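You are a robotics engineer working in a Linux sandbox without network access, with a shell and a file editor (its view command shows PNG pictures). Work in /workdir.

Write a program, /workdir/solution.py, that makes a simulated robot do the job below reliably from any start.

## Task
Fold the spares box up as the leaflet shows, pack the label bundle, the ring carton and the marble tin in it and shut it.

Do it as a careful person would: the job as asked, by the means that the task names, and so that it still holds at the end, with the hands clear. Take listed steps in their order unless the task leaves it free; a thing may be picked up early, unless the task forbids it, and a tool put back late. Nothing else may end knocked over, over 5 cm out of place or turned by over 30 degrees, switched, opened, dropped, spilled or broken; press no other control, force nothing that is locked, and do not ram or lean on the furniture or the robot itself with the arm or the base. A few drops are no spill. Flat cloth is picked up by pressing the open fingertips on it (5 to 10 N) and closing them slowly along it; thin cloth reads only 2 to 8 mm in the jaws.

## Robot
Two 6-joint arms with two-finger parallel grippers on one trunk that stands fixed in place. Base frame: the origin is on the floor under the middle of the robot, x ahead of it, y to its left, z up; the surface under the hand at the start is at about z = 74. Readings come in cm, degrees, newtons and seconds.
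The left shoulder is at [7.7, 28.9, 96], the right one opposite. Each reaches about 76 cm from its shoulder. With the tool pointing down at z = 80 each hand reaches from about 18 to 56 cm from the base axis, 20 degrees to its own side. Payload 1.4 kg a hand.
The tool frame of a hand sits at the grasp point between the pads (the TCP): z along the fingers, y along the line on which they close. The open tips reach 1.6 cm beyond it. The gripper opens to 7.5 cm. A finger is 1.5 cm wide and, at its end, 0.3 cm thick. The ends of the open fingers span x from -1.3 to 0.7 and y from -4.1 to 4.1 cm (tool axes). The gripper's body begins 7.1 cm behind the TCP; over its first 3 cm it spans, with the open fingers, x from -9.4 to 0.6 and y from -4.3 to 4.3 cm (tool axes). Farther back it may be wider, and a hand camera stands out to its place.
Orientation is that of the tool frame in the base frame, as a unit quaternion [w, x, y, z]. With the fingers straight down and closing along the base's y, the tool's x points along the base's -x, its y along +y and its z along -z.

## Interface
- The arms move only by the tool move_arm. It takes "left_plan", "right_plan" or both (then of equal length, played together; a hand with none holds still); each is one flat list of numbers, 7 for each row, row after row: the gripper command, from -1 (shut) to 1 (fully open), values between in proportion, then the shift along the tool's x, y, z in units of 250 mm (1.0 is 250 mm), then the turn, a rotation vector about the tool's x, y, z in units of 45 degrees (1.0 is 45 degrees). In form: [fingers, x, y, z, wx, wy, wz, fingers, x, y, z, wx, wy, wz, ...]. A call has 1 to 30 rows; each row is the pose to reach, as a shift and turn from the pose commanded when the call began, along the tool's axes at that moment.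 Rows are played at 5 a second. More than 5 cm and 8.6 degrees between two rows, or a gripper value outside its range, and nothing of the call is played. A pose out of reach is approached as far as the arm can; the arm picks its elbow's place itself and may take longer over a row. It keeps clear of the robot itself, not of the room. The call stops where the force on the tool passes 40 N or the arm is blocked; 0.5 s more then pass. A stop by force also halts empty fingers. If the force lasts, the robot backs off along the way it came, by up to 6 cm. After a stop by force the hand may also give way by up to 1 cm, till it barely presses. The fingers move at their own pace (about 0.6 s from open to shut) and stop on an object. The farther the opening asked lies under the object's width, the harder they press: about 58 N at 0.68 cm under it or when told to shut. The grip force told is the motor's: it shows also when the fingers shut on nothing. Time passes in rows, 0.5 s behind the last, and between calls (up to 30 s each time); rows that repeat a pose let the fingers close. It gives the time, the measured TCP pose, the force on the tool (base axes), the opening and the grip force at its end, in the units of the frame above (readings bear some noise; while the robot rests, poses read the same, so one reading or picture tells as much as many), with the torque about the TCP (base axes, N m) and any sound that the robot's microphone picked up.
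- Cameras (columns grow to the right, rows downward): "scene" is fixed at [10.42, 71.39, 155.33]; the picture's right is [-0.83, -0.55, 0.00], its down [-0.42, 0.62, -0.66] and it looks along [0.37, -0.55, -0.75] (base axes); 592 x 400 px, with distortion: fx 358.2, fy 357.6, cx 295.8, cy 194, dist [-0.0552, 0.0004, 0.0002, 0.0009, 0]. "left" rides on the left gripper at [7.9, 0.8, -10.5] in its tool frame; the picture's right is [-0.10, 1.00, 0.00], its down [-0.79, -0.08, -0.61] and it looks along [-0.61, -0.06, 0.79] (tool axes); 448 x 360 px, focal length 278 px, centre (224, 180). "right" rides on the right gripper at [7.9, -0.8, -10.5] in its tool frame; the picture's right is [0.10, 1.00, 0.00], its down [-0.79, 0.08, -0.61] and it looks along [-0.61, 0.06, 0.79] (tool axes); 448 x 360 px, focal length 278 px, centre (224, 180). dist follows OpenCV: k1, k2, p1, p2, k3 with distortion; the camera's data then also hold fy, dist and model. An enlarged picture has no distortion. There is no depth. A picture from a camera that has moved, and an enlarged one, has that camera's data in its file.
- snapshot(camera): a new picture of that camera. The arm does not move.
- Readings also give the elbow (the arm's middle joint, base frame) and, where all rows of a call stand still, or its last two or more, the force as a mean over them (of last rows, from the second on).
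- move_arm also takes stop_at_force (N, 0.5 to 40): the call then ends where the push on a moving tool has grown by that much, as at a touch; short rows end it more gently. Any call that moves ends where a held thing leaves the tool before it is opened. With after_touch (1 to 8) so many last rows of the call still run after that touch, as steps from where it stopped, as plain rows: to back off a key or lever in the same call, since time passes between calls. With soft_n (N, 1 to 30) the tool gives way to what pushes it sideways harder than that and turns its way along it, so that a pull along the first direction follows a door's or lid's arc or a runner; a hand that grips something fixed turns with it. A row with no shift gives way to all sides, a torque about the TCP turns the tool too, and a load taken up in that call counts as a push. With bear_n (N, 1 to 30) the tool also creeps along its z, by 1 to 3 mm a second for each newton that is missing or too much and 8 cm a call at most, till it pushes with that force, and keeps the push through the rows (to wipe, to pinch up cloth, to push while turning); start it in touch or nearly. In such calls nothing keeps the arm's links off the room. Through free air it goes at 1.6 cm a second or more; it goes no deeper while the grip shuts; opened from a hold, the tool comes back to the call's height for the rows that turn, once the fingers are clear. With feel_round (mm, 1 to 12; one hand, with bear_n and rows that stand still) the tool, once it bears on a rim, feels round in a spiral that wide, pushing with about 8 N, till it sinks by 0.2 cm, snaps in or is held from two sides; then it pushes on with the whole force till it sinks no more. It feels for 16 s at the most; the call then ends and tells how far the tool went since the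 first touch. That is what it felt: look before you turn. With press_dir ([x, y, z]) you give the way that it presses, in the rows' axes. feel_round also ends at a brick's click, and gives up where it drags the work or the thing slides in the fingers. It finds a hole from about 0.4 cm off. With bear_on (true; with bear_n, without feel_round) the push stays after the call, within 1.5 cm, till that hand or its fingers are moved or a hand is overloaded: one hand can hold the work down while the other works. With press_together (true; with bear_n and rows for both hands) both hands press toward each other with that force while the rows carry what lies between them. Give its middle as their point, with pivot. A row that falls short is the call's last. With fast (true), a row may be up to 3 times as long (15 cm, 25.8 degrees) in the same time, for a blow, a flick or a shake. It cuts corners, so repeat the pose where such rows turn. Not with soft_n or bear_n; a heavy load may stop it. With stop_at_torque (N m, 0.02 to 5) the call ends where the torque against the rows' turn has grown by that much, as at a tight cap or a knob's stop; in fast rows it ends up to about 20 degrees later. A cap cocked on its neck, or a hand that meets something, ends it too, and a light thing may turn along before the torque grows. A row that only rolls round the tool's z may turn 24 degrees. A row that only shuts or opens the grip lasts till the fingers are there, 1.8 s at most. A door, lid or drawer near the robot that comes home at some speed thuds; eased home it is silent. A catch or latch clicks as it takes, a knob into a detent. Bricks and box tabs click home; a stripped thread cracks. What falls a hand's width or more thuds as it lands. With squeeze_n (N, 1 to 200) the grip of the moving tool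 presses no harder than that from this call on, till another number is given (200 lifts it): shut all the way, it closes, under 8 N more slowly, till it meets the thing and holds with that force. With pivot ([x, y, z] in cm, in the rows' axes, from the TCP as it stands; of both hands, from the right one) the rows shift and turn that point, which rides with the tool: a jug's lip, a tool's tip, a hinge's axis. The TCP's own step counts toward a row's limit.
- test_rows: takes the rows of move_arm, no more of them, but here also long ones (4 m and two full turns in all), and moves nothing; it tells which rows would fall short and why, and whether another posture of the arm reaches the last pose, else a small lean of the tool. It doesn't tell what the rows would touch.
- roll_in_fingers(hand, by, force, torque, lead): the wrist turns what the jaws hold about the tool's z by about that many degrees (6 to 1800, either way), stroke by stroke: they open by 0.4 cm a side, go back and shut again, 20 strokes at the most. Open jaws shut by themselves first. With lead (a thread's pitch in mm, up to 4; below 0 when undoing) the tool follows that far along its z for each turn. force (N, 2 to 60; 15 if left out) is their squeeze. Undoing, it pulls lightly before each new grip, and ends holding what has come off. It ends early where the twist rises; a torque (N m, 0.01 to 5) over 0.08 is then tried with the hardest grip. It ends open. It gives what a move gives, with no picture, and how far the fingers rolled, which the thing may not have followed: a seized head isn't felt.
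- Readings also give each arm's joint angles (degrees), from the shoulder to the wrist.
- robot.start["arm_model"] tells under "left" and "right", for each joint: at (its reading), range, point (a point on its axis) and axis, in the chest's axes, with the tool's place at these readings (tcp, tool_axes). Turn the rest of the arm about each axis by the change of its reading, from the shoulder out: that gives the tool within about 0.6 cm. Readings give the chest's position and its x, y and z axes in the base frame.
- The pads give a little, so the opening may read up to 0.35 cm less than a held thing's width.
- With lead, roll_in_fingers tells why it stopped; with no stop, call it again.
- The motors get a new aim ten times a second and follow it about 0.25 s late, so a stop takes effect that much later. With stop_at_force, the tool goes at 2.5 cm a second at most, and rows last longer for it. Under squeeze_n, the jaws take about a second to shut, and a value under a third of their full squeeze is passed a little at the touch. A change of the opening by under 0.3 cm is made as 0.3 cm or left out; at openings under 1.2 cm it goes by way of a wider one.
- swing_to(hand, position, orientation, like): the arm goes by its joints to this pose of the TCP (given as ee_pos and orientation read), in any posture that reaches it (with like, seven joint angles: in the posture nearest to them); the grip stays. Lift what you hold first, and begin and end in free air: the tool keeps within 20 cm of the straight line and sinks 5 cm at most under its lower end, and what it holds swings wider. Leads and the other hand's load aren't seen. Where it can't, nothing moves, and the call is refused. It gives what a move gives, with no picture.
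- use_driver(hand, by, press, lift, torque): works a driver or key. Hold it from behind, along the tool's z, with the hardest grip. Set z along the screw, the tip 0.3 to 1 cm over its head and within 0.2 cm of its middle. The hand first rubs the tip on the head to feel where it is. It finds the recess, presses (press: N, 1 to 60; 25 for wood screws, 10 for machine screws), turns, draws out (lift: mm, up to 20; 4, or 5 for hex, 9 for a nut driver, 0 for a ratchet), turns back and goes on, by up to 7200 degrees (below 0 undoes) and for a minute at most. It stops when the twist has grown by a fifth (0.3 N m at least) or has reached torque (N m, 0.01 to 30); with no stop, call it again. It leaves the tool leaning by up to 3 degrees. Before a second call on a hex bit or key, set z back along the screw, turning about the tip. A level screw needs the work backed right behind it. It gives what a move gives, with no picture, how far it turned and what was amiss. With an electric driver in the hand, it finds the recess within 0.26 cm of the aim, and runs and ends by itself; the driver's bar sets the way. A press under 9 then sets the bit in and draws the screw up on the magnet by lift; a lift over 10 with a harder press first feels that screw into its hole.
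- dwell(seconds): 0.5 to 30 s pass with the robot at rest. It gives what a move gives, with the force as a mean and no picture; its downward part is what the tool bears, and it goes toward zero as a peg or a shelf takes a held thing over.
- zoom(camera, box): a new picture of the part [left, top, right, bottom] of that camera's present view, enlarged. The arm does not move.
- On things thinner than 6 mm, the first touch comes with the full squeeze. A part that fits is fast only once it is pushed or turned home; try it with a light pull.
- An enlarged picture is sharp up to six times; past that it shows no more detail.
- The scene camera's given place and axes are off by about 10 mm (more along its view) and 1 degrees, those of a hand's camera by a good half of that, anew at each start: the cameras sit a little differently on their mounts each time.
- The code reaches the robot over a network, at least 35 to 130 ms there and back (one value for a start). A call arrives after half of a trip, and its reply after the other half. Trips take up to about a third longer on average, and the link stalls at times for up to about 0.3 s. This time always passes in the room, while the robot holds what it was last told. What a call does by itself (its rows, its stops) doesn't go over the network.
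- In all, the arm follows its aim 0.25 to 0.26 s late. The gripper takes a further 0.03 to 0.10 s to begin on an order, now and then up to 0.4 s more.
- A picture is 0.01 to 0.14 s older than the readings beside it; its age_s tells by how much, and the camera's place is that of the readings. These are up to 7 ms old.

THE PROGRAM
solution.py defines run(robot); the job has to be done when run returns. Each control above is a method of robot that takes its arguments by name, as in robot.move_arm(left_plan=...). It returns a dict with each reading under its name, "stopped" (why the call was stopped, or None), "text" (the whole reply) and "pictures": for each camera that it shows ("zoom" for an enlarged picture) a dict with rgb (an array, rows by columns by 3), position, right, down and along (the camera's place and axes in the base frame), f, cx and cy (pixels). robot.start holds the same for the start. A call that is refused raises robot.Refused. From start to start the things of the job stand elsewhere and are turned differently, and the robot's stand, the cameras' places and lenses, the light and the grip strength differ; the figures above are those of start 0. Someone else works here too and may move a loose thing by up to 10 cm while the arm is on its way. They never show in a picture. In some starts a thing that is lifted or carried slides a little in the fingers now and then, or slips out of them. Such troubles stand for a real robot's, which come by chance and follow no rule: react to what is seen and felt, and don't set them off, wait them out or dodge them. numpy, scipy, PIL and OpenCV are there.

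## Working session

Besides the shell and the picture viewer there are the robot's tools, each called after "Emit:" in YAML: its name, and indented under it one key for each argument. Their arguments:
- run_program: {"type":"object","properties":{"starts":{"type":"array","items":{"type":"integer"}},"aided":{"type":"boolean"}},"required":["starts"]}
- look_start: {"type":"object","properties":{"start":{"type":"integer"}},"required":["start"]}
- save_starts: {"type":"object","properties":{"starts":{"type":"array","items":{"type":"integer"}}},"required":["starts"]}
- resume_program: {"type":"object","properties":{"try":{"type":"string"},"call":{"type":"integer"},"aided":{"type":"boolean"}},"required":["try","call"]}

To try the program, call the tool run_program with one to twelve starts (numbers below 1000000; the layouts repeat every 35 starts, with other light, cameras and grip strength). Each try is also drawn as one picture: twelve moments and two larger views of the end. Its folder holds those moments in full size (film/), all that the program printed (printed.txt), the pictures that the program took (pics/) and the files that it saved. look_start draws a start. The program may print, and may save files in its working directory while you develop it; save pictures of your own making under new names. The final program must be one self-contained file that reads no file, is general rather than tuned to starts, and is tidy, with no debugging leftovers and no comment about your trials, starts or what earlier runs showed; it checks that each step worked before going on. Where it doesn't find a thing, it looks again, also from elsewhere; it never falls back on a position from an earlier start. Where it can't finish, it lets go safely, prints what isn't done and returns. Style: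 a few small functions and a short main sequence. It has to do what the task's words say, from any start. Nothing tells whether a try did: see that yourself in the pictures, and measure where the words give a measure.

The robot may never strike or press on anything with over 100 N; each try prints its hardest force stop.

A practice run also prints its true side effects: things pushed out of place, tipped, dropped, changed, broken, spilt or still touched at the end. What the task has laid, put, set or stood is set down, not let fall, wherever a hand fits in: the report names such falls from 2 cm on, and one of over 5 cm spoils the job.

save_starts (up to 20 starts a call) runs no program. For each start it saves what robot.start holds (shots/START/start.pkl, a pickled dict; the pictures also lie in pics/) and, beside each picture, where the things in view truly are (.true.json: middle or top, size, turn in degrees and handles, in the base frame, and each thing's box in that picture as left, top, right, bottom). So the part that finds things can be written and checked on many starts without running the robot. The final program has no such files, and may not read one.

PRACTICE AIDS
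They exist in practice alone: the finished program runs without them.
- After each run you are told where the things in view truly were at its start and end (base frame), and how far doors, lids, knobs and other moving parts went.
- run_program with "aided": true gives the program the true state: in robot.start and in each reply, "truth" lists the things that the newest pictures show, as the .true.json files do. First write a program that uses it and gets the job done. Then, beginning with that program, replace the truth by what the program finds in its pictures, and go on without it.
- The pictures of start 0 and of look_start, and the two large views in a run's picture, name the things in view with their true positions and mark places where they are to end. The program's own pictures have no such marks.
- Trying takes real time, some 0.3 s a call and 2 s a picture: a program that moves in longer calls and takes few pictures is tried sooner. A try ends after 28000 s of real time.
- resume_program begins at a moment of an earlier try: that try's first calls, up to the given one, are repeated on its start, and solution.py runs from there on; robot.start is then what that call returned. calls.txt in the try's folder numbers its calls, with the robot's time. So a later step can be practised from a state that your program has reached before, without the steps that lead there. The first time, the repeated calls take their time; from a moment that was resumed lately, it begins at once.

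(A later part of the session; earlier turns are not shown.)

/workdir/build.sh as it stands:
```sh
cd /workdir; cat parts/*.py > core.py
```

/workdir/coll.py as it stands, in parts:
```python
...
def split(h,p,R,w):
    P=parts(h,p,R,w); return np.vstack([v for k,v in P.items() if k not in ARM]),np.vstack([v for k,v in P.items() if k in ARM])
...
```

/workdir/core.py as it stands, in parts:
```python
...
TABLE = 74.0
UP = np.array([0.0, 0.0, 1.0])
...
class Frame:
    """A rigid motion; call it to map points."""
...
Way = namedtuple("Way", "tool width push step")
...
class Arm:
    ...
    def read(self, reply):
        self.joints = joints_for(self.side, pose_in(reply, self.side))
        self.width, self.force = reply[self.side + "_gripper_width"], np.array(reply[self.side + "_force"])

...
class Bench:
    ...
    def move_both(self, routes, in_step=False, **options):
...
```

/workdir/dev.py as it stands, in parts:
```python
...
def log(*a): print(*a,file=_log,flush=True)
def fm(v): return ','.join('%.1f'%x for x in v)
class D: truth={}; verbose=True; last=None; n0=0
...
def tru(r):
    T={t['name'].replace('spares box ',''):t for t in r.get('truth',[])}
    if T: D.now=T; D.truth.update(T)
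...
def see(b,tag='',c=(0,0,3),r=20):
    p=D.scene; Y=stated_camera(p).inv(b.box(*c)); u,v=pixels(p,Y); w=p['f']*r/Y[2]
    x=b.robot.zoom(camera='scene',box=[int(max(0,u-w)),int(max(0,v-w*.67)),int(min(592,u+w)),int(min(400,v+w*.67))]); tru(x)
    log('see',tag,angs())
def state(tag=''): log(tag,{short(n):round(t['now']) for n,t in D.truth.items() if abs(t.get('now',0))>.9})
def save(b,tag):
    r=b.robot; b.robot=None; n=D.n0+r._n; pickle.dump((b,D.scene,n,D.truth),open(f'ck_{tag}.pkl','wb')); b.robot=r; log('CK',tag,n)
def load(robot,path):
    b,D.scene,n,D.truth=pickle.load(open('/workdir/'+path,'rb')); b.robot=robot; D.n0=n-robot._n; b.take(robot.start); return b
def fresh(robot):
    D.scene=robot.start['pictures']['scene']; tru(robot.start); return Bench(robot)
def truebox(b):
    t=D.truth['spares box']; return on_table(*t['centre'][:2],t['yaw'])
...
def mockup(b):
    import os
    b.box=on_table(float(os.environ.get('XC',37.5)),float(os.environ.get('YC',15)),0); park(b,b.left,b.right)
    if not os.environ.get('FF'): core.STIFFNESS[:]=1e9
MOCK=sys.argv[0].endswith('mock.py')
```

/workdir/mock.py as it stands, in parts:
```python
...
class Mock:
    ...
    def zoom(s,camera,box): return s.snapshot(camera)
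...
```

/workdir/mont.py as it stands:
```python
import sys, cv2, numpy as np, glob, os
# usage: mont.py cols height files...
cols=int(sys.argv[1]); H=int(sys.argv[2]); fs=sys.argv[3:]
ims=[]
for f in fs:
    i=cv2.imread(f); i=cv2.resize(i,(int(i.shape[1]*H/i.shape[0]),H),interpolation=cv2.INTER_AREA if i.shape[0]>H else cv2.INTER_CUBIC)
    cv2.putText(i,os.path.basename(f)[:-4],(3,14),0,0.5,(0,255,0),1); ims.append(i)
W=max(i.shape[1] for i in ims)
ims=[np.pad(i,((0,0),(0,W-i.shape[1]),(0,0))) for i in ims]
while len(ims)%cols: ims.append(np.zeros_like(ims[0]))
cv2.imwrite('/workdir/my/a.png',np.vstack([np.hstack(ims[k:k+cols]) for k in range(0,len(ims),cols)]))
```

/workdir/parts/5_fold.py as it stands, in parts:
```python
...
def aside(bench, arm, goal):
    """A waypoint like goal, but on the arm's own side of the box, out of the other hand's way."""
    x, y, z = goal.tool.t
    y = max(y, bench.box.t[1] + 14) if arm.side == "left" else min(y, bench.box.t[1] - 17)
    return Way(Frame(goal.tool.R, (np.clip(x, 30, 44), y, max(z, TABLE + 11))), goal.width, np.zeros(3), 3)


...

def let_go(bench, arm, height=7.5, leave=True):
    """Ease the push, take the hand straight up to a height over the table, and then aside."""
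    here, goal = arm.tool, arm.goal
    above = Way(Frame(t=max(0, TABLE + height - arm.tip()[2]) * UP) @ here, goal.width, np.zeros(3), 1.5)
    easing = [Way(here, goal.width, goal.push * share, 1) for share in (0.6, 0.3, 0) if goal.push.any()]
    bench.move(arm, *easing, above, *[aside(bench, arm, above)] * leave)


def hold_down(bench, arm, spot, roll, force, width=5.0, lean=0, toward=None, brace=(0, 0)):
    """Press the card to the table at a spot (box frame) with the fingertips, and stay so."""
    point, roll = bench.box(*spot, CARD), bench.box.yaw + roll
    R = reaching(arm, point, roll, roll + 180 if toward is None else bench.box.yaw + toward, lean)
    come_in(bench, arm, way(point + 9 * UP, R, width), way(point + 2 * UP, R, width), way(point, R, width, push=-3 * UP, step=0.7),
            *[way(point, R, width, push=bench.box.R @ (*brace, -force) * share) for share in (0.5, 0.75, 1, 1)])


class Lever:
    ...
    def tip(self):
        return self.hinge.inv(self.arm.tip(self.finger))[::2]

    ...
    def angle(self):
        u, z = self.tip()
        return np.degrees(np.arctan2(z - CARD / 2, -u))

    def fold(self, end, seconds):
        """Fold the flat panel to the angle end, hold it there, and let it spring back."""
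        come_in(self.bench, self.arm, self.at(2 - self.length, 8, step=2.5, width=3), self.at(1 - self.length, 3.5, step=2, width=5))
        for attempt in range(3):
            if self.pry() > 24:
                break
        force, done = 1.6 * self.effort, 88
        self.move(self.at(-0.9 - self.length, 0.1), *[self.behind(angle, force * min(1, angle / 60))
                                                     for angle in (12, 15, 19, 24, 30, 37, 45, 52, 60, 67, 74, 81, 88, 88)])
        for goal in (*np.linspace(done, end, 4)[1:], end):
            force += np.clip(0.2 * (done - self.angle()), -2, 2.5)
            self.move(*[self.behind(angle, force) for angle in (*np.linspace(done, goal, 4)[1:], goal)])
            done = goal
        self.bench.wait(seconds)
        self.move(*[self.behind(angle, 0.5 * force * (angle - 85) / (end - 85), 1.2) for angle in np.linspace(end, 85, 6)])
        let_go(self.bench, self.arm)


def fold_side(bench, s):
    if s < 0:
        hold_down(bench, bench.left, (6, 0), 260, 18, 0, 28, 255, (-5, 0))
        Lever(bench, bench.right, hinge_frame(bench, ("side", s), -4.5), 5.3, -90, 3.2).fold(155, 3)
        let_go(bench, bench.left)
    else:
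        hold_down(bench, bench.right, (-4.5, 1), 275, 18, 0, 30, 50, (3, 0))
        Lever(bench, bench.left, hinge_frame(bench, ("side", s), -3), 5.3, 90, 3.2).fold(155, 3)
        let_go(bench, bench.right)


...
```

```bash
cd /workdir; cat dev.py mock.py plan.py last.sh my/sol_sides.py; cat coll.py
```

```text
import sys,pickle,numpy as np,cv2,traceback,time
import core; from core import *
np.set_printoptions(precision=2,suppress=True,linewidth=200)
_log=open('log.txt','w')
def log(*a): print(*a,file=_log,flush=True)
def fm(v): return ','.join('%.1f'%x for x in v)
class D: truth={}; verbose=True; last=None; n0=0
def short(n): return ''.join(w[0] for w in n.split())+('d' if n=='lid' else '')
def tru(r):
    T={t['name'].replace('spares box ',''):t for t in r.get('truth',[])}
    if T: D.now=T; D.truth.update(T)
def angs():
    x=D.now.get('spares box'); s=f"[{fm(x['centre'][:2])} {x['yaw']:g}{' T%g'%x['tilt'] if x['tilt'] else ''}] " if x else ''
    ch=[]
    for n,t in D.now.items():
        if 'now' in t and abs(t['now']-D.shown.get(n,0))>0.9: ch.append(short(n)+'=%.0f'%t['now']); D.shown[n]=t['now']
    if s==D.shown.get(0): s=''
    elif s: D.shown[0]=s
    return s+' '.join(ch)
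D.shown={}; D.now={}
_take=Bench.take; _mb=Bench.move_both; _pic=Bench.picture; _wait=Bench.wait
def ideal(a):
    j=joints_for(a.side,a.goal.tool); return j-bent(j,a.flaws)
def take(b,r):
    tru(r); D.last=r; _take(b,r)
    if MOCK:
        for a in (b.left,b.right): a.joints=ideal(a)
    return r
def caller():
    f=sys._getframe(2)
    while f.f_code.co_name=='move': f=f.f_back
    return f.f_code.co_name[:9]
def mb(b,routes,**k):
    try: _mb(b,routes,**k)
    except Stuck as e: log('STUCK',str(e)[:200],[l[-110:] for l in D.last['text'].split('\n') if 'short' in l]); why(b,routes); raise
    if D.verbose and b.box is not None:
        log(D.n0+b.robot._n,caller(),*[f"{a.side[0]} {fm(b.box.inv(a.tip()))} e{fm(b.box.R.T@(a.tip()-a.goal.tool(0,0,TIP)))} F{','.join('%.0f'%v for v in b.box.R.T@a.force)} w{a.width:.1f}" for a in routes],angs())
D.rows={}; _plan=Arm.plan
def plan(a,rows): D.rows[a.side]=rows; return _plan(a,rows)
Arm.plan=plan
def why(b,routes):
    import re,coll; m=re.search(r'\(row (\d+): the arm would meet',D.last['text'])
    if not m: return
    P={a.side:(D.rows[a.side][int(m.group(1))-1] if a in routes else D.rows[a.side][-1])[0] for a in (b.left,b.right)}
    log('model gap',coll.dist(*[coll.parts(h,P[h].t,P[h].R,7.5) for h in P]),*[h[0]+' '+fm(P[h].t)+' j'+fm(joints_for(h,P[h])) for h in P])
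def pic(b,c):
    r=b.robot.snapshot(camera=c); tru(r); p=r['pictures'][c]
    D.pics.append(dict(cam=c,pic=p,camera=getattr(b,c).camera if c!='scene' else None,box=b.box,angles=dict(b.angles),truth=dict(D.now),n=D.n0+b.robot._n,hands={a.side:(a.tool,a.width) for a in (b.left,b.right)})); return p
def wait(b,s):
    r=_wait(b,s)
    if D.verbose: log('wait',angs())
    return r
D.pics=[]
Bench.take=take; Bench.move_both=mb; Bench.picture=pic; Bench.wait=wait
def see(b,tag='',c=(0,0,3),r=20):
    p=D.scene; Y=stated_camera(p).inv(b.box(*c)); u,v=pixels(p,Y); w=p['f']*r/Y[2]
    x=b.robot.zoom(camera='scene',box=[int(max(0,u-w)),int(max(0,v-w*.67)),int(min(592,u+w)),int(min(400,v+w*.67))]); tru(x)
    log('see',tag,angs())
def state(tag=''): log(tag,{short(n):round(t['now']) for n,t in D.truth.items() if abs(t.get('now',0))>.9})
def save(b,tag):
    r=b.robot; b.robot=None; n=D.n0+r._n; pickle.dump((b,D.scene,n,D.truth),open(f'ck_{tag}.pkl','wb')); b.robot=r; log('CK',tag,n)
def load(robot,path):
    b,D.scene,n,D.truth=pickle.load(open('/workdir/'+path,'rb')); b.robot=robot; D.n0=n-robot._n; b.take(robot.start); return b
def fresh(robot):
    D.scene=robot.start['pictures']['scene']; tru(robot.start); return Bench(robot)
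def truebox(b):
    t=D.truth['spares box']; return on_table(*t['centre'][:2],t['yaw'])
def guard(f):
    def run(robot):
        try: f(robot)
        except Exception: log(*[f'{f.name}:{f.lineno}' for f in traceback.extract_tb(sys.exc_info()[2])][1:],repr(sys.exc_info()[1])[:200])
        pickle.dump(D.pics,open('pics.pkl','wb'))
    return run
def mockup(b):
    import os
    b.box=on_table(float(os.environ.get('XC',37.5)),float(os.environ.get('YC',15)),0); park(b,b.left,b.right)
    if not os.environ.get('FF'): core.STIFFNESS[:]=1e9
MOCK=sys.argv[0].endswith('mock.py')
"""kinematic stand-in for the robot: checks reach, row sizes, hand-hand, hand-chest and hand-table clearance"""
import sys,pickle,json,os,glob,importlib.util,numpy as np
from scipy.spatial.transform import Rotation as Rot
sys.path.insert(0,'/workdir')
from kin import *; import coll
class Refused(Exception): pass
class Mock:
    Refused=Refused
    def __init__(s,n,start=None):
        s.start=start or pickle.load(open(f'/workdir/shots/{n}/start.pkl','rb')); s.pics=pickle.load(open(f'/workdir/shots/{n}/start.pkl','rb'))['pictures']
        T={}
        for f in glob.glob(f'/workdir/shots/{n}/pics/*.true.json'):
            t=json.load(open(f)); T.update({x['name']:x for x in (t if isinstance(t,list) else t['things'])})
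        s.start['truth']=list(T.values()); s._n=0; s.P={}; s.w={}
        for h in BASE:
            q=s.start[h+'_orientation']; s.P[h]=(np.array(s.start[h+'_ee_pos']),Rot.from_quat([*q[1:],q[0]]).as_matrix()); s.w[h]=s.start[h+'_gripper_width']
    def reply(s):
        r={k:v for k,v in s.start.items()}; r['text']=''; r['stopped']=None
        for h in BASE:
            q=Rot.from_matrix(s.P[h][1]).as_quat(); r[h+'_ee_pos']=list(s.P[h][0]); r[h+'_orientation']=[q[3],*q[:3]]; r[h+'_gripper_width']=s.w[h]
        return r
    def move_arm(s,left_plan=None,right_plan=None,**kw):
        s._n+=1; pl={h:np.reshape(v,(-1,7)) for h,v in (('left',left_plan),('right',right_plan)) if v is not None}
        P0=dict(s.P); bad={}
        def note(k,v,*a):
            if k not in bad or v<bad[k][0]: bad[k]=(round(float(v),1),*a)
        n=len(next(iter(pl.values())))
        for i in range(n):
            for h,v in pl.items():
                p0,R0=P0[h]; p=p0+R0@v[i,1:4]*25; R=R0@Rot.from_rotvec(v[i,4:]*np.pi/4).as_matrix()
                if np.linalg.norm(p-s.P[h][0])>5.001 or np.degrees(Rot.from_matrix(s.P[h][1].T@R).magnitude())>8.6: note('STEP '+h,-1,i)
                s.P[h]=(p,R); s.w[h]=(v[i,0]+1)*3.75
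                m=margin(h,p,R)
                if m<2: note('limit '+h,m,i,np.round(p,0),None if ik(h,p,R) is None else ik(h,p,R).round())
            if i%2 and i<n-1: continue
            A={h:coll.parts(h,*s.P[h],s.w[h]) for h in BASE}
            d=coll.dist(A['left'],A['right'],bool(os.environ.get('FF')))
            if d[0]<float(os.environ.get("GAP",1.2)): note('hands',d[0],i,*d[1:])
            for h in pl:
                for k,X in A[h].items():
                    if k[0]!='f' or k=='fore':
                        if X[:,2].min()<75.5 and not os.environ.get("FF"): note('table '+h,X[:,2].min()-74,i,k)
                    Y=X[(abs(X[:,1])<42)&(X[:,2]>83)&(X[:,2]<93)]
                    if len(Y) and Y[:,0].min()<16.2 and k!='fore': note('chest '+h,Y[:,0].min(),i,k,Y[Y[:,0].argmin()].round())
        for k,v in bad.items(): print('call',s._n,k,*v)
        return s.reply()
    def snapshot(s,camera): s._n+=1; r=s.reply(); r['pictures']={camera:s.pics[camera]}; return r
    def zoom(s,camera,box): return s.snapshot(camera)
    def dwell(s,seconds): s._n+=1; return s.reply()
if __name__=='__main__':
    os.makedirs('/workdir/tmp',exist_ok=True); os.chdir('/workdir/tmp')
    for n in sys.argv[1:]:
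        sp=importlib.util.spec_from_file_location('solution','/workdir/solution.py'); m=importlib.util.module_from_spec(sp); sp.loader.exec_module(m)
        r=Mock(int(n)); m.run(r); print('start',n,'calls',r._n)
import os,sys,pickle,itertools; os.chdir('/workdir/tmp'); sys.path.insert(0,'/workdir')
sys.argv=['mock.py']; import core,coll,mock; from dev import *; D.verbose=False; K0=core.STIFFNESS.copy()
from scipy.spatial import cKDTree
core.STIFFNESS[:]=1e9
np.set_printoptions(precision=1,suppress=True,linewidth=200)
import dev
class Rec(mock.Mock):
    def move_arm(s,left_plan=None,right_plan=None,**k):
        for h,v in (('left',left_plan),('right',right_plan)):
            if v is None: continue
            p0,R0=s.P[h]
            for r in np.reshape(v,(-1,7)): s.P[h]=(p0+R0@r[1:4]*25,R0@turn(r[4:]*45)); s.w[h]=(r[0]+1)*3.75; s.rows.append((h,*s.P[h],s.w[h]))
        return s.reply()
def cloud(h,p,R,w): return np.vstack(list(coll.parts(h,p,R,w).values()))
def chest(h,p,R,w):
    X=np.vstack([v for k,v in coll.parts(h,p,R,w).items() if k!='fore']); Y=X[(X[:,2]>83)&(X[:,2]<92.5)]; return Y[:,0].min() if len(Y) else 99
def sweep(op,box,ff=0,zmax=8.5):
    core.STIFFNESS[:]=K0 if ff else 1e9
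    r=Rec(13); r.rows=[]; b=Bench(r); b.box=box; park(b,b.left,b.right); r.rows=[]; op(b); k=next(i for i,x in enumerate(r.rows) if (x[1]+TIP*x[2][:,2])[2]<TABLE+zmax); rows=r.rows[k:]
    X=coll.trees([coll.split(*x) for x in rows[::2]])
    w=min(rows,key=lambda x:leeway(x[0],Frame(x[2],x[1]))); T=Frame(w[2],w[1])
    if leeway(w[0],T)<5: print(joints_for(w[0],T).round(),box.inv(w[1]),end='')
    return X,leeway(w[0],T),min(chest(*x) for x in rows),b
def card(angles,box):
    F=folded(angles); P=[]
    for n,p in PANELS.items():
        c=np.array(p.corners); g=np.stack(np.meshgrid(np.arange(c[:,0].min(),c[:,0].max(),.5),np.arange(c[:,1].min(),c[:,1].max(),.5),[CARD/2]),-1).reshape(-1,3); P.append(F[n](g[within(g,p.corners,.01)]))
    P=np.vstack(P); return box(P[P[:,2]>.6])
def best_hold(op,side,xs,ys,rolls,cost,angles,boxes,widths=(5,),n=4,cap=3,force=16):
    S=[sweep(op,B) for B in boxes]; SF=[sweep(op,B,1)[0] for B in boxes]; print('leeway',[round(s[1]) for s in S],'chest',[round(float(s[2]),1) for s in S]); out=[]
    K=[cKDTree(np.vstack([card(a,B) for a in angles]+[np.zeros((1,3))])) for B in boxes]
    for x,y,roll,w in itertools.product(xs,ys,rolls,widths):
        d=[];L=[]
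        for (t,_,_,b),B,k,tf in zip(S,boxes,K,SF):
            arm=getattr(b,side); p=B(x,y,CARD); R=reaching(arm,p,roll+B.yaw,roll+B.yaw+180); T=way(p,R,w).tool; L.append(round(np.degrees(np.arccos(min(1,-R[2,2])))))
            if leeway(side,T)<8 or L[-1]>40: break
            X=cloud(side,T.t,T.R,w)[::3]
            if k.query(X,distance_upper_bound=1)[0].min()<.9 or chest(side,T.t,T.R,w)<16: break
            arm.goal=way(p,R,w,push=-force*UP); arm.joints=joints_for(side,T); arm.command=T; arm.slack[:]=0; C=arm.rows([arm.goal],[1])[-1][0]; Y=coll.split(side,C.t,C.R,w); X=coll.split(side,T.t,T.R,w)
            d.append(min(coll.gap(u,Z) for u,Z in ((t,X),(tf,Y))))
        else: out.append((round(float(min(min(d),cap)-cost(x,y,roll,w,L)),2),round(float(min(d)),1),(x,y),roll,w,L))
    for o in sorted(out,reverse=True)[:n]: print('  ',o)
def seek_hold(op,side,xr,yr,cost,angles,boxes,force=16,cap=2.5,n=5,N=500,shut=(0,5),brace=(0,0)):
    S=[sweep(op,B) for B in boxes]; SF=[sweep(op,B,1)[0] for B in boxes]; print('leeway',[round(s[1]) for s in S],'chest',[round(float(s[2]),1) for s in S])
    K=[cKDTree(np.vstack([card(a,B) for a in angles]+[np.zeros((1,3))])) for B in boxes]; rng=np.random.default_rng(0); seen={}
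    def val(c):
        x,y,roll,lean,tw,w=c; d=[]; L=[]
        for (t,_,_,b),B,k,tf in zip(S,boxes,K,SF):
            arm=getattr(b,side); p=B(x,y,CARD); R=reaching(arm,p,roll+B.yaw,B.yaw+(roll+180 if w else tw),lean); T=way(p,R,w).tool; L.append(round(np.degrees(np.arccos(min(1,-R[2,2])))))
            if leeway(side,T)<8 or L[-1]>42: return None
            X=coll.split(side,T.t,T.R,w); P=coll.parts(side,T.t,T.R,w)
            if k.query(X[0][::3],distance_upper_bound=1.3)[0].min()<1.1 or chest(side,T.t,T.R,w)<17 or min(P['cam'][:,2].min(),P['body'][:,2].min())<TABLE+3: return None
            arm.goal=way(p,R,w,push=(*brace,-force)); arm.joints=joints_for(side,T); arm.command=T; arm.slack[:]=0; C=arm.rows([arm.goal],[1])[-1][0]
            if leeway(side,C)<3: return None
            d.append(min(coll.gap(t,X),coll.gap(tf,coll.split(side,C.t,C.R,w),arm=True)))
        return round(float(min(min(d),cap)+.05*min(d)-cost(x,y,roll,w,L)),2),round(float(min(d)),1),L
    for i in range(N):
        good=sorted((v,c) for c,v in seen.items() if v)[::-1][:6]
        if i<N*.45 or not good: c=(rng.integers(xr[0],xr[1]+1),rng.integers(yr[0],yr[1]+1),rng.integers(36)*10,rng.integers(8)*5,rng.integers(36)*10,rng.choice(shut))
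        else:
            c=np.array(good[rng.integers(len(good))][1])+rng.integers(-1,2,6)*[1,1,10,5,10,0]; c[:2]=np.clip(c[:2],(xr[0],yr[0]),(xr[1],yr[1])); c[3]=max(c[3],0)
        c=[int(v) for v in c]; c[4]*=(c[5]==0); c=tuple(c)
        if c not in seen: seen[c]=val(c)
    for v,c in sorted((v,c) for c,v in seen.items() if v)[::-1][:n]: print('  ',v,'xy,roll,lean,toward,w',c)
d=$(ls -d /workdir/runs/* | tail -1); cat $d/log.txt
if [ -n "$1" ]; then python3 /workdir/mont.py $1 $2 $(ls $d/pics/*.png | grep -v '/000_' | tail -n ${3:-12}); fi
import sys; sys.path.insert(0,'/workdir')
from dev import *
@guard
def run(robot):
    b=fresh(robot); D.verbose=False
    if MOCK: mockup(b)
    else:
        find_blank(b); log('found',fm(b.box.t),b.box.yaw,angs(),b.left.flaws)
        D.verbose=True
        lay_out(b,on_table(37.5,15,0)); log('laid',fm(b.box.t),b.box.yaw,angs())
        D.verbose=False; park(b,b.right); gauge(b,b.left,2.5); park(b,b.left); log(fm(b.box.t),b.box.yaw,b.left.flaws); gauge(b,b.right,.01); log(b.right.flaws); park(b,b.right)
    save(b,'cal'); D.verbose=True; see(b)
    for s in (-1,1):
        fold_side(b,s); see(b)
    state(); save(b,'sides')
    if not MOCK: return
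    fold_ears(b); fold_front(b); roll_front(b); let_go(b,b.right); let_go(b,b.left)
import numpy as np
from kin import *
from scipy.spatial import cKDTree
def _box(x,y,z,d=0.7):
    g=[np.linspace(a,b,max(2,int((b-a)/d)+2)) for a,b in (x,y,z)]
    return np.stack(np.meshgrid(*g),-1).reshape(-1,3)
def _cyl(a,b,r,d=0.8):
    a,b=np.array(a,float),np.array(b,float); z=(b-a)/np.linalg.norm(b-a); x=np.cross(z,[0.3,0.5,0.81]); x/=np.linalg.norm(x); y=np.cross(z,x)
    t=np.linspace(0,2*np.pi,int(6.3*r/d)+3,endpoint=False); s=np.linspace(0,1,int(np.linalg.norm(b-a)/d)+2)
    return (a+s[:,None,None]*(b-a)+r*(np.cos(t)[None,:,None]*x+np.sin(t)[None,:,None]*y)).reshape(-1,3)
H=[0,1,2.5,4.5,6,7,7.6]; XB=[-.7,-1.9,-3.2,-5,-7,-9.6,-9.6]; TH=[.25,.42,.7,1.5,2.1,2.4,2.4]
def finger(w,s):
    P=[]
    for h in np.linspace(0,7.6,20):
        xs=np.linspace(np.interp(h,H,XB),0.6,int((0.6-np.interp(h,H,XB))/0.5)+2)
        for y in (0,np.interp(h,H,TH)): P+=[(x,s*(w/2+y),1.6-h) for x in xs]
    return np.array(P)
_c={}
def hand(w):
    w=round(w*4)/4
    if w not in _c: _c[w]=dict(fp=finger(w,1),fm=finger(w,-1),body=np.vstack([_box((-9.5,.6),(-4.3,4.3),(-8.7,-7.1)),_box((-9.6,.6),(-2.4-w/2,2.4+w/2),(-7.1,-6)),_cyl((-4.43,0,-8.7),(-4.43,0,-18.5),2.9),_box((-9.5,-7.3),(-1.7,1.7),(-11,-8.7))]),
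        cam=np.vstack([_box((7.2,10.2),(-2,2),(-13.4,-10.4)),_cyl((-1.5,0,-12),(8,0,-12),.5)]))
    return _c[w]
def parts(h,p,R,w):
    out={k:v@R.T+p for k,v in hand(w).items()}
    q=ik(h,p,R)
    if q is not None:
        _,_,ax,pt=fk(h,q); n=-np.cross(ax[1],(pt[4]-pt[3])/L3)
        out['wrist']=np.vstack([_cyl(pt[4]+2*n,pt[4]+8*n,3.1),_cyl(pt[3]-3.5*ax[1],pt[3]+3.5*ax[1],3.3),_cyl(pt[3],pt[4]+5*n,3.2),_cyl(pt[3],pt[3]+3*n,3.2)])
        out['fore']=_cyl(pt[2]+[0,0,2],pt[3],4.4,1.5)
    return out
ARM=('wrist','fore'); PAD=2.0
def dist(A,B,arm=False):
    best=(99,)
    for k,a in A.items():
        t=cKDTree(a)
        for l,b in B.items():
            if arm and not (k in ARM or l in ARM): continue
            d=t.query(b,distance_upper_bound=best[0]+PAD+.1)[0].min()-PAD*(k in ARM or l in ARM)
            if d<best[0]: best=(d,k,l)
    return best
def split(h,p,R,w):
    P=parts(h,p,R,w); return np.vstack([v for k,v in P.items() if k not in ARM]),np.vstack([v for k,v in P.items() if k in ARM])
def trees(L):
    return [cKDTree(np.unique((np.vstack([x[i] for x in L])/.5).round(),axis=0)*.5) for i in (0,1)]
def gap(T,X,top=6,arm=False):
    return min(top,*[T[i].query(X[j][::3],distance_upper_bound=top+PAD)[0].min()-PAD*(i or j) for i in (0,1) for j in (0,1) if i or j or not arm])
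```

View /workdir/start0/pics/000_scene.png

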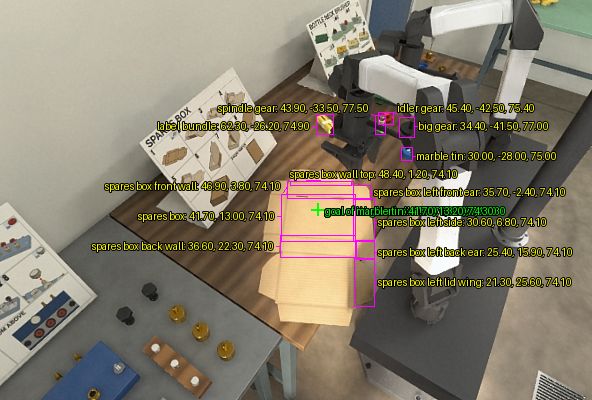

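```bash
cd /workdir; ls my | head -60; ./last.sh; ls runs/047_start17
```

```text
a.png
body.pkl
exp_lift.py
hitM.npy
hits.pkl
ov.png
sol_sides.py
sol_sides2.py
48 come_in l 5.0,0.0,-0.1 e-1.0,0.0,-0.4 F5,2,22 w0.0 [37.5,14.9 -2] 
49 come_in r -12.4,-4.6,3.6 e-0.4,-0.1,-0.2 F-1,0,1 w5.0 
50 pry r -13.0,-4.9,0.5 e-0.1,-0.4,-0.0 F1,1,9 w7.5 [37.5,14.8 -2] 
51 pry r -11.2,-5.0,0.5 e0.3,-0.5,-0.0 F-10,-4,5 w7.5 
52 pry r -10.6,-5.5,1.7 e0.3,-1.0,-0.4 F-9,0,-4 w7.5 [37.7,14.7 -1] ls=11
53 pry r -10.0,-5.9,2.5 e0.1,-1.4,-0.6 F-10,-1,-3 w7.5 [38.0,14.5 1] ls=20
54 pry r -8.4,-5.8,4.7 e0.7,-1.3,0.7 F-9,-3,2 w7.5 ls=51
55 pry r -11.9,-4.4,2.7 e0.1,0.1,-0.3 F2,5,-1 w7.5 ls=22
56 fold r -7.7,-4.7,4.2 e0.3,-0.2,-0.4 F-6,-6,-1 w3.0 ls=90
57 fold r -6.3,-4.6,3.9 e0.0,-0.1,-0.4 F-6,-6,1 w3.0 ls=110
58 fold r -5.0,-4.6,3.1 e-0.1,-0.1,-0.5 F-6,-5,3 w3.0 ls=134
59 fold r -4.8,-4.5,2.8 e-0.9,-0.0,0.6 F-6,-5,8 w3.0 ls=138 lfe=-6 lbe=-6
60 fold r -4.6,-4.6,2.6 e-0.7,-0.1,0.4 F-7,-2,9 w3.0 ls=141 lfe=-13 lbe=-13
wait ls=142 lfe=-16 lbe=-16
62 fold r -8.3,-4.4,4.2 e-0.1,0.1,-0.3 F2,6,-2 w3.0 ls=86 lfe=-3 lbe=-3
STUCK a pose was out of reach ['oached as far as the arm can: row 2 (row 2: the arm would meet the other arm; short by 1.8 cm and 1.0 degrees)']
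model gap (np.float64(-0.17215682323113857), 'fore', 'wrist') l 37.3,18.2,68.8 j-6.3,59.7,95.0,45.2,-13.9,-81.3 r 28.7,11.1,85.1 j65.9,56.4,51.0,68.3,-9.0,-18.5
run:7 fold_side:756 fold:750 let_go:669 move:483 mb:34 move_both:497 Stuck('a pose was out of reach')
calls.txt
film
film.png
log.txt
pics.pkl
printed.txt
solution.py
```

```bash
cd /workdir; python3 - <<'E'
import re
p='parts/5_fold.py'; s=open(p).read()
old=s[s.index('def let_go('):s.index('def hold_down(')]
new='''def let_go(bench, *arms, height=7.5):
    """Ease the hands' push, take them straight up to a height over the table, and then aside."""
    routes = {}
    for arm in arms:
        here, goal = arm.tool, arm.goal
        above = Way(Frame(t=max(0, TABLE + height - arm.tip()[2]) * UP) @ here, goal.width, np.zeros(3), 1.5)
        routes[arm] = [*[Way(here, goal.width, goal.push * share, 1) for share in (0.6, 0.3, 0)], above, aside(bench, arm, above)]
    bench.move_both(routes, in_step=True)


'''
s=s.replace(old,new)
s=s.replace('''        let_go(self.bench, self.arm)
''','')
s=s.replace('''.fold(155, 3)
        let_go(bench, bench.left)
''','''.fold(140, 3)
''').replace('''.fold(155, 3)
        let_go(bench, bench.right)
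''','''.fold(140, 3)
    let_go(bench, bench.left, bench.right)
''')
s=s.replace('''        for goal in (*np.linspace(done, end, 4)[1:], end):
            force += np.clip(0.2 * (done - self.angle()), -2, 2.5)''','''        for goal in (*np.linspace(done, end, 3)[1:], end):
            force += np.clip(0.2 * (done - self.angle()), -2, 2)''')
open(p,'w').write(s)
p='dev.py'; s=open(p).read()
s+='''
NAMES={'front wall':'front','wall top':'top','inner wall':'inner','back wall':'back','lid':'lid'}
def tname(n):
    w=n.split(); sg=-1 if 'left' in w else 1
    if 'side' in w: return ('side',sg)
    if 'ear' in w: return ('ear',sg,-1 if 'front' in w else 1)
    if 'wing' in w: return ('wing',sg)
    if 'flap' in w: return 'flap'
    return NAMES.get(n)
def tangles(T=None): return {tname(n):t['now'] for n,t in (T or D.truth).items() if 'now' in t and tname(n)}
def cheat(b,tag=''):
    if MOCK: return
    see(b,tag)
    if not hasattr(b,'off'): b.off=b.box@truebox(b).inv; log('off',fm(b.box.t-truebox(b).t),b.box.yaw-truebox(b).yaw)
    b.box=b.off@truebox(b); b.angles=tangles()
'''
s=s.replace("x=b.robot.zoom(camera='scene',box=[int(max(0,u-w)),int(max(0,v-w*.67)),int(min(592,u+w)),int(min(400,v+w*.67))]); tru(x)","x=b.robot.zoom(camera='scene',box=[int(max(0,u-w)),int(max(0,v-w*.67)),int(min(592,u+w)),int(min(400,v+w*.67))]); tru(x)\n    if not MOCK: D.pics.append(dict(cam='zoom',pic=x['pictures']['zoom'],box=b.box,angles=dict(b.angles),truth=dict(D.truth),n=D.n0+b.robot._n,hands={a.side:(a.tool,a.width) for a in (b.left,b.right)}))")
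open(p,'w').write(s)
E
sh build.sh
cat > solution.py <<'E'
import sys; sys.path.insert(0,'/workdir')
from dev import *
@guard
def run(robot):
    if MOCK: b=fresh(robot); mockup(b); D.verbose=False
    else: b=load(robot,'runs/039_start17/ck_cal.pkl'); D.now=D.truth
    cheat(b)
    for s in (-1,1):
        fold_side(b,s); cheat(b)
    state(); save(b,'sides'); log(list(D.truth))
E
FF=1 GAP=1.5 python3 mock.py 17; cat tmp/log.txt | tail -3
python3 - <<'E'
import pickle,numpy as np
for n in range(20):
    p=pickle.load(open(f'/workdir/shots/{n}/start.pkl','rb'))['pictures']['scene']; print(n,np.round(p['position']),np.round(p['along'],2),round(p['f']),end=' | ')
E
```

```text
call 10 hands 1.4 14 fore wrist
call 11 hands 1.3 3 fore wrist
call 12 hands 1.2 0 fore wrist
call 13 hands 1.3 3 fore wrist
call 15 hands 1.2 2 fore wrist
start 17 calls 31
 {}
CK sides 31
['spares box', 'label bundle', 'inside', 'ring carton', 'marble tin', 'back wall', 'left side', 'front wall', 'left back ear', 'wall top', 'right side', 'left front ear', 'inner wall', 'right back ear', 'right front ear', 'lid']
0 [ 10.  71. 155.] [ 0.37 -0.55 -0.75] 358 | 1 [  0.  98. 168.] [ 0.27 -0.71 -0.65] 521 | 2 [ -4.  68. 136.] [ 0.45 -0.67 -0.59] 412 | 3 [ 14.   0. 178.] [ 0.13  0.06 -0.99] 385 | 4 [ 40. -72. 153.] [ 0.1   0.73 -0.68] 521 | 5 [ 24.  80. 148.] [ 0.17 -0.66 -0.73] 408 | 6 [ 25.  91. 176.] [ 0.16 -0.66 -0.74] 517 | 7 [-35. 140. 173.] [ 0.37 -0.77 -0.52] 521 | 8 [  8.  84. 140.] [ 0.31 -0.68 -0.67] 464 | 9 [ 41. -52. 141.] [ 0.11  0.69 -0.72] 476 | 10 [ 12.  84. 141.] [ 0.21 -0.72 -0.66] 479 | 11 [ 22. -59. 158.] [ 0.21  0.58 -0.79] 389 | 12 [ 14.  76. 132.] [ 0.36 -0.73 -0.58] 426 | 13 [  6.   3. 179.] [ 0.31 -0.06 -0.95] 503 | 14 [-21. 127. 182.] [ 0.39 -0.71 -0.59] 521 | 15 [  6.  73. 142.]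 [ 0.32 -0.7  -0.64] 412 | 16 [  6.  79. 145.] [ 0.3  -0.66 -0.69] 367 | 17 [ 21. -67. 134.] [ 0.16  0.77 -0.62] 452 | 18 [  9.  77. 149.] [ 0.31 -0.6  -0.73] 473 | 19 [ 15.  76. 144.] [ 0.34 -0.66 -0.67] 396 | 
```

Emit:
resume_program:
  try: "runs/039_start17"
  call: 46
  aided: true

```text
start 17: the program ran to its end; ended at 149 s after 33 calls; force stops 0; side effects: none; picture: runs/048_start17/film.png
truly, at the start (base frame, cm): spares box middle [37.7, 15.2, 74.1], turned -9.0 degrees; label bundle middle [38.2, -11.5, 74.9], turned -142.0 degrees; spares box inside top [37.8, 15.3, 74.3], turned -9.0 degrees; ring carton middle [27.7, -28.0, 75.0], turned -120.0 degrees; marble tin middle [27.5, -10.7, 75.0], turned -42.0 degrees; spares box back wall middle [39.4, 25.6, 74.1], turned to 0.0 degrees (shut 90.0, open 0.0); spares box left side middle [25.1, 17.2, 74.1], turned to 0.0 degrees (shut 90.0, open 0.0); spares box front wall middle [36.1, 4.7, 74.1], turned to -0.0 degrees (shut 90.0, open 0.0); spares box left back ear middle [26.7, 27.5, 74.1], turned to 0.0 degrees (shut 90.0, open 0.0); spares box wall top middle [35.6, 1.8, 74.1], turned to -0.0 degrees (shut 90.0, open 0.0); spares box right side middle [50.4, 13.2, 74.1], turned to 0.0 degrees (shut 90.0, open 0.0); spares box left front ear middle [23.4, 6.8, 74.1], turned to -0.0 degrees (shut 90.0, open 0.0); spares box inner wall middle [35.1, -1.1, 74.1], turned to 0.0 degrees (shut 90.0, open 0.0); spares box right back ear middle [52.0, 23.6, 74.1], turned to 0.0 degrees (shut 90.0, open 0.0); spares box right front ear middle [48.7, 2.8, 74.1], turned to -0.0 degrees (shut 90.0, open 0.0); spares box lid middle [40.9, 35.6, 74.1], turned to 0.0 degrees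 (shut 90.0, open 0.0)
truly, at the end (base frame, cm): spares box middle [38.2, 14.5, 74.2], turned 2.0 degrees; label bundle middle [38.2, -11.5, 74.9], turned -142.0 degrees; spares box inside top [38.2, 14.6, 74.3], turned 2.0 degrees; ring carton middle [27.7, -28.0, 75.0], turned -120.0 degrees; marble tin middle [27.5, -10.7, 75.0], turned -42.0 degrees; spares box right back ear middle [48.7, 25.3, 76.7], turned to -0.9 degrees (shut 90.0, open 0.0); spares box left front ear middle [27.8, 3.7, 76.7], turned to -1.1 degrees (shut 90.0, open 0.0); spares box inner wall middle [38.7, -2.0, 74.2], turned to 0.0 degrees (shut 90.0, open 0.0); spares box wall top middle [38.6, 0.9, 74.2], turned to -0.0 degrees (shut 90.0, open 0.0); spares box back wall middle [37.9, 25.0, 74.2], turned to -0.0 degrees (shut 90.0, open 0.0); spares box front wall middle [38.5, 3.9, 74.2], turned to 0.0 degrees (shut 90.0, open 0.0); spares box right lid wing middle [49.3, 35.7, 74.2], turned to 0.0 degrees (shut 90.0, open 0.0); spares box lid middle [37.6, 35.1, 74.1], turned to 0.0 degrees (shut 90.0, open 0.0); spares box right side middle [48.9, 14.8, 76.8], turned to 78.0 degrees (shut 90.0, open 0.0); spares box left back ear middle [27.2, 24.7, 76.7], turned to -1.1 degrees (shut 90.0, open 0.0); spares box left side middle [27.5, 14.2, 76.8], turned to 78.7 degrees (shut 90.0, open 0.0)
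truly, parts that move: spares box back wall turns from 90 (shut) to 0 (open) degrees: 0 at the start, 0 to 0 on the way, -0 at the end; spares box left side turns from 90 (shut) to 0 (open) degrees: 0 at the start, 0 to 136 on the way, 78.7 at the end; spares box front wall turns from 90 (shut) to 0 (open) degrees: -0 at the start, -0 to -0 on the way, 0 at the end; spares box left back ear turns from 90 (shut) to 0 (open) degrees: 0 at the start, -3 to 0 on the way, -1.1 at the end; spares box wall top turns from 90 (shut) to 0 (open) degrees: -0 at the start, -0 to -0 on the way, -0 at the end; spares box right side turns from 90 (shut) to 0 (open) degrees: 0 at the start, 0 to 134.7 on the way, 78 at the end; spares box left front ear turns from 90 (shut) to 0 (open) degrees: -0 at the start, -3 to -0 on the way, -1.1 at the end; spares box inner wall turns from 90 (shut) to 0 (open) degrees: 0 at the start, 0 to 0 on the way, 0 at the end
```

```bash
cd /workdir; ./last.sh 3 330 3
```

```text
see  [37.5,14.9 -2] 
off -0.4,-0.5,0.0 -0.7522769722726652
49 come_in l 5.0,0.1,-0.1 e-1.0,0.1,-0.4 F4,2,22 w0.0 
50 come_in r -12.4,-4.7,3.5 e-0.4,-0.2,-0.3 F-0,-0,1 w5.0 
51 pry r -13.0,-4.9,0.4 e-0.1,-0.4,-0.1 F1,-2,8 w7.5 [37.5,14.8 -2] 
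52 pry r -11.2,-5.1,0.5 e0.3,-0.6,0.0 F-12,-5,5 w7.5 
53 pry r -10.7,-5.5,1.7 e0.3,-1.0,-0.5 F-10,0,-4 w7.5 [37.7,14.7 -1] ls=10
54 pry r -9.9,-6.1,2.5 e0.2,-1.6,-0.5 F-10,-2,-2 w7.5 [38.0,14.5 1] ls=20
55 pry r -8.2,-6.0,4.8 e0.8,-1.5,0.8 F-8,-1,2 w7.5 ls=53
56 pry r -11.9,-4.4,2.7 e0.0,0.1,-0.3 F1,7,-1 w7.5 ls=22
57 fold r -7.7,-4.7,4.2 e0.3,-0.2,-0.3 F-7,-5,-1 w3.0 ls=90
58 fold r -6.1,-4.6,3.9 e0.0,-0.1,-0.4 F-6,-6,1 w3.0 ls=114
59 fold r -4.9,-4.5,3.0 e-0.3,-0.0,-0.1 F-7,-6,5 w3.0 ls=135 lfe=-2 lbe=-2
60 fold r -4.8,-4.6,3.0 e-0.3,-0.1,-0.1 F-5,-2,5 w3.0 [38.0,14.4 1] 
wait lfe=-3 lbe=-3
62 fold r -8.2,-4.6,4.4 e-0.0,-0.1,-0.2 F3,6,-1 w3.0 ls=87 lfe=-1 lbe=-1
63 let_go l 4.9,13.8,9.5 e0.3,0.3,-0.1 F-4,-1,1 w0.0 r -6.2,-17.7,9.3 e-0.1,-0.4,-0.1 F2,2,0 w3.0 [38.4,14.4 2] ls=79
see  
65 come_in r -5.1,0.1,0.0 e-0.6,-0.9,-0.2 F-7,-2,26 w0.0 
66 come_in l 11.6,2.5,3.5 e-0.3,-0.5,-0.3 F2,-0,2 w5.0 
67 pry l 12.5,3.2,0.1 e-0.4,0.2,-0.4 F-1,-0,5 w7.5 
68 pry l 11.4,2.7,0.1 e-0.1,-0.3,0.0 F12,1,2 w7.5 
69 pry l 11.3,2.8,1.4 e0.1,-0.2,-0.4 F14,-1,-2 w7.5 rs=13
70 pry l 11.0,2.9,2.3 e0.2,-0.1,-0.4 F13,-1,-2 w7.5 rs=24
71 pry l 10.3,2.9,3.5 e0.2,-0.1,-0.2 F12,1,2 w7.5 rs=39
72 pry l 12.8,2.8,3.0 e-0.2,-0.2,-0.0 F-5,1,2 w7.5 rs=15
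73 fold l 8.2,2.8,4.1 e-0.8,-0.2,-0.4 F8,-0,-2 w3.0 [38.4,14.5 2] rs=98
74 fold l 7.7,2.8,3.9 e0.6,-0.2,-0.3 F8,-2,0 w3.0 rs=104
75 fold l 5.8,2.9,2.9 e0.2,-0.1,-0.2 F6,-2,2 w3.0 rs=135
76 fold l 5.7,2.9,2.9 e0.2,-0.1,-0.2 F6,-0,1 w3.0 
wait 
78 fold l 9.4,3.0,4.3 e0.2,0.0,-0.2 F-4,-0,-0 w3.0 rs=84
79 let_go l 6.1,14.0,9.3 e0.0,0.1,-0.1 F5,0,-1 w3.0 r -5.7,-16.5,9.7 e-0.2,-0.2,0.1 F1,3,-1 w0.0 [38.2,14.5 2] rs=78
see  
 {'ls': 79, 'lbe': -1, 'rs': 78, 'lfe': -1}
CK sides 80
['spares box', 'label bundle', 'inside', 'ring carton', 'marble tin', 'back wall', 'left side', 'front wall', 'left back ear', 'wall top', 'right side', 'left front ear', 'inner wall', 'right back ear', 'right front ear', 'lid', 'left lid wing', 'right lid wing', 'lid flap', 'filling nozzle', 'spindle gear', 'big gear', 'idler gear', 'check valve']
```

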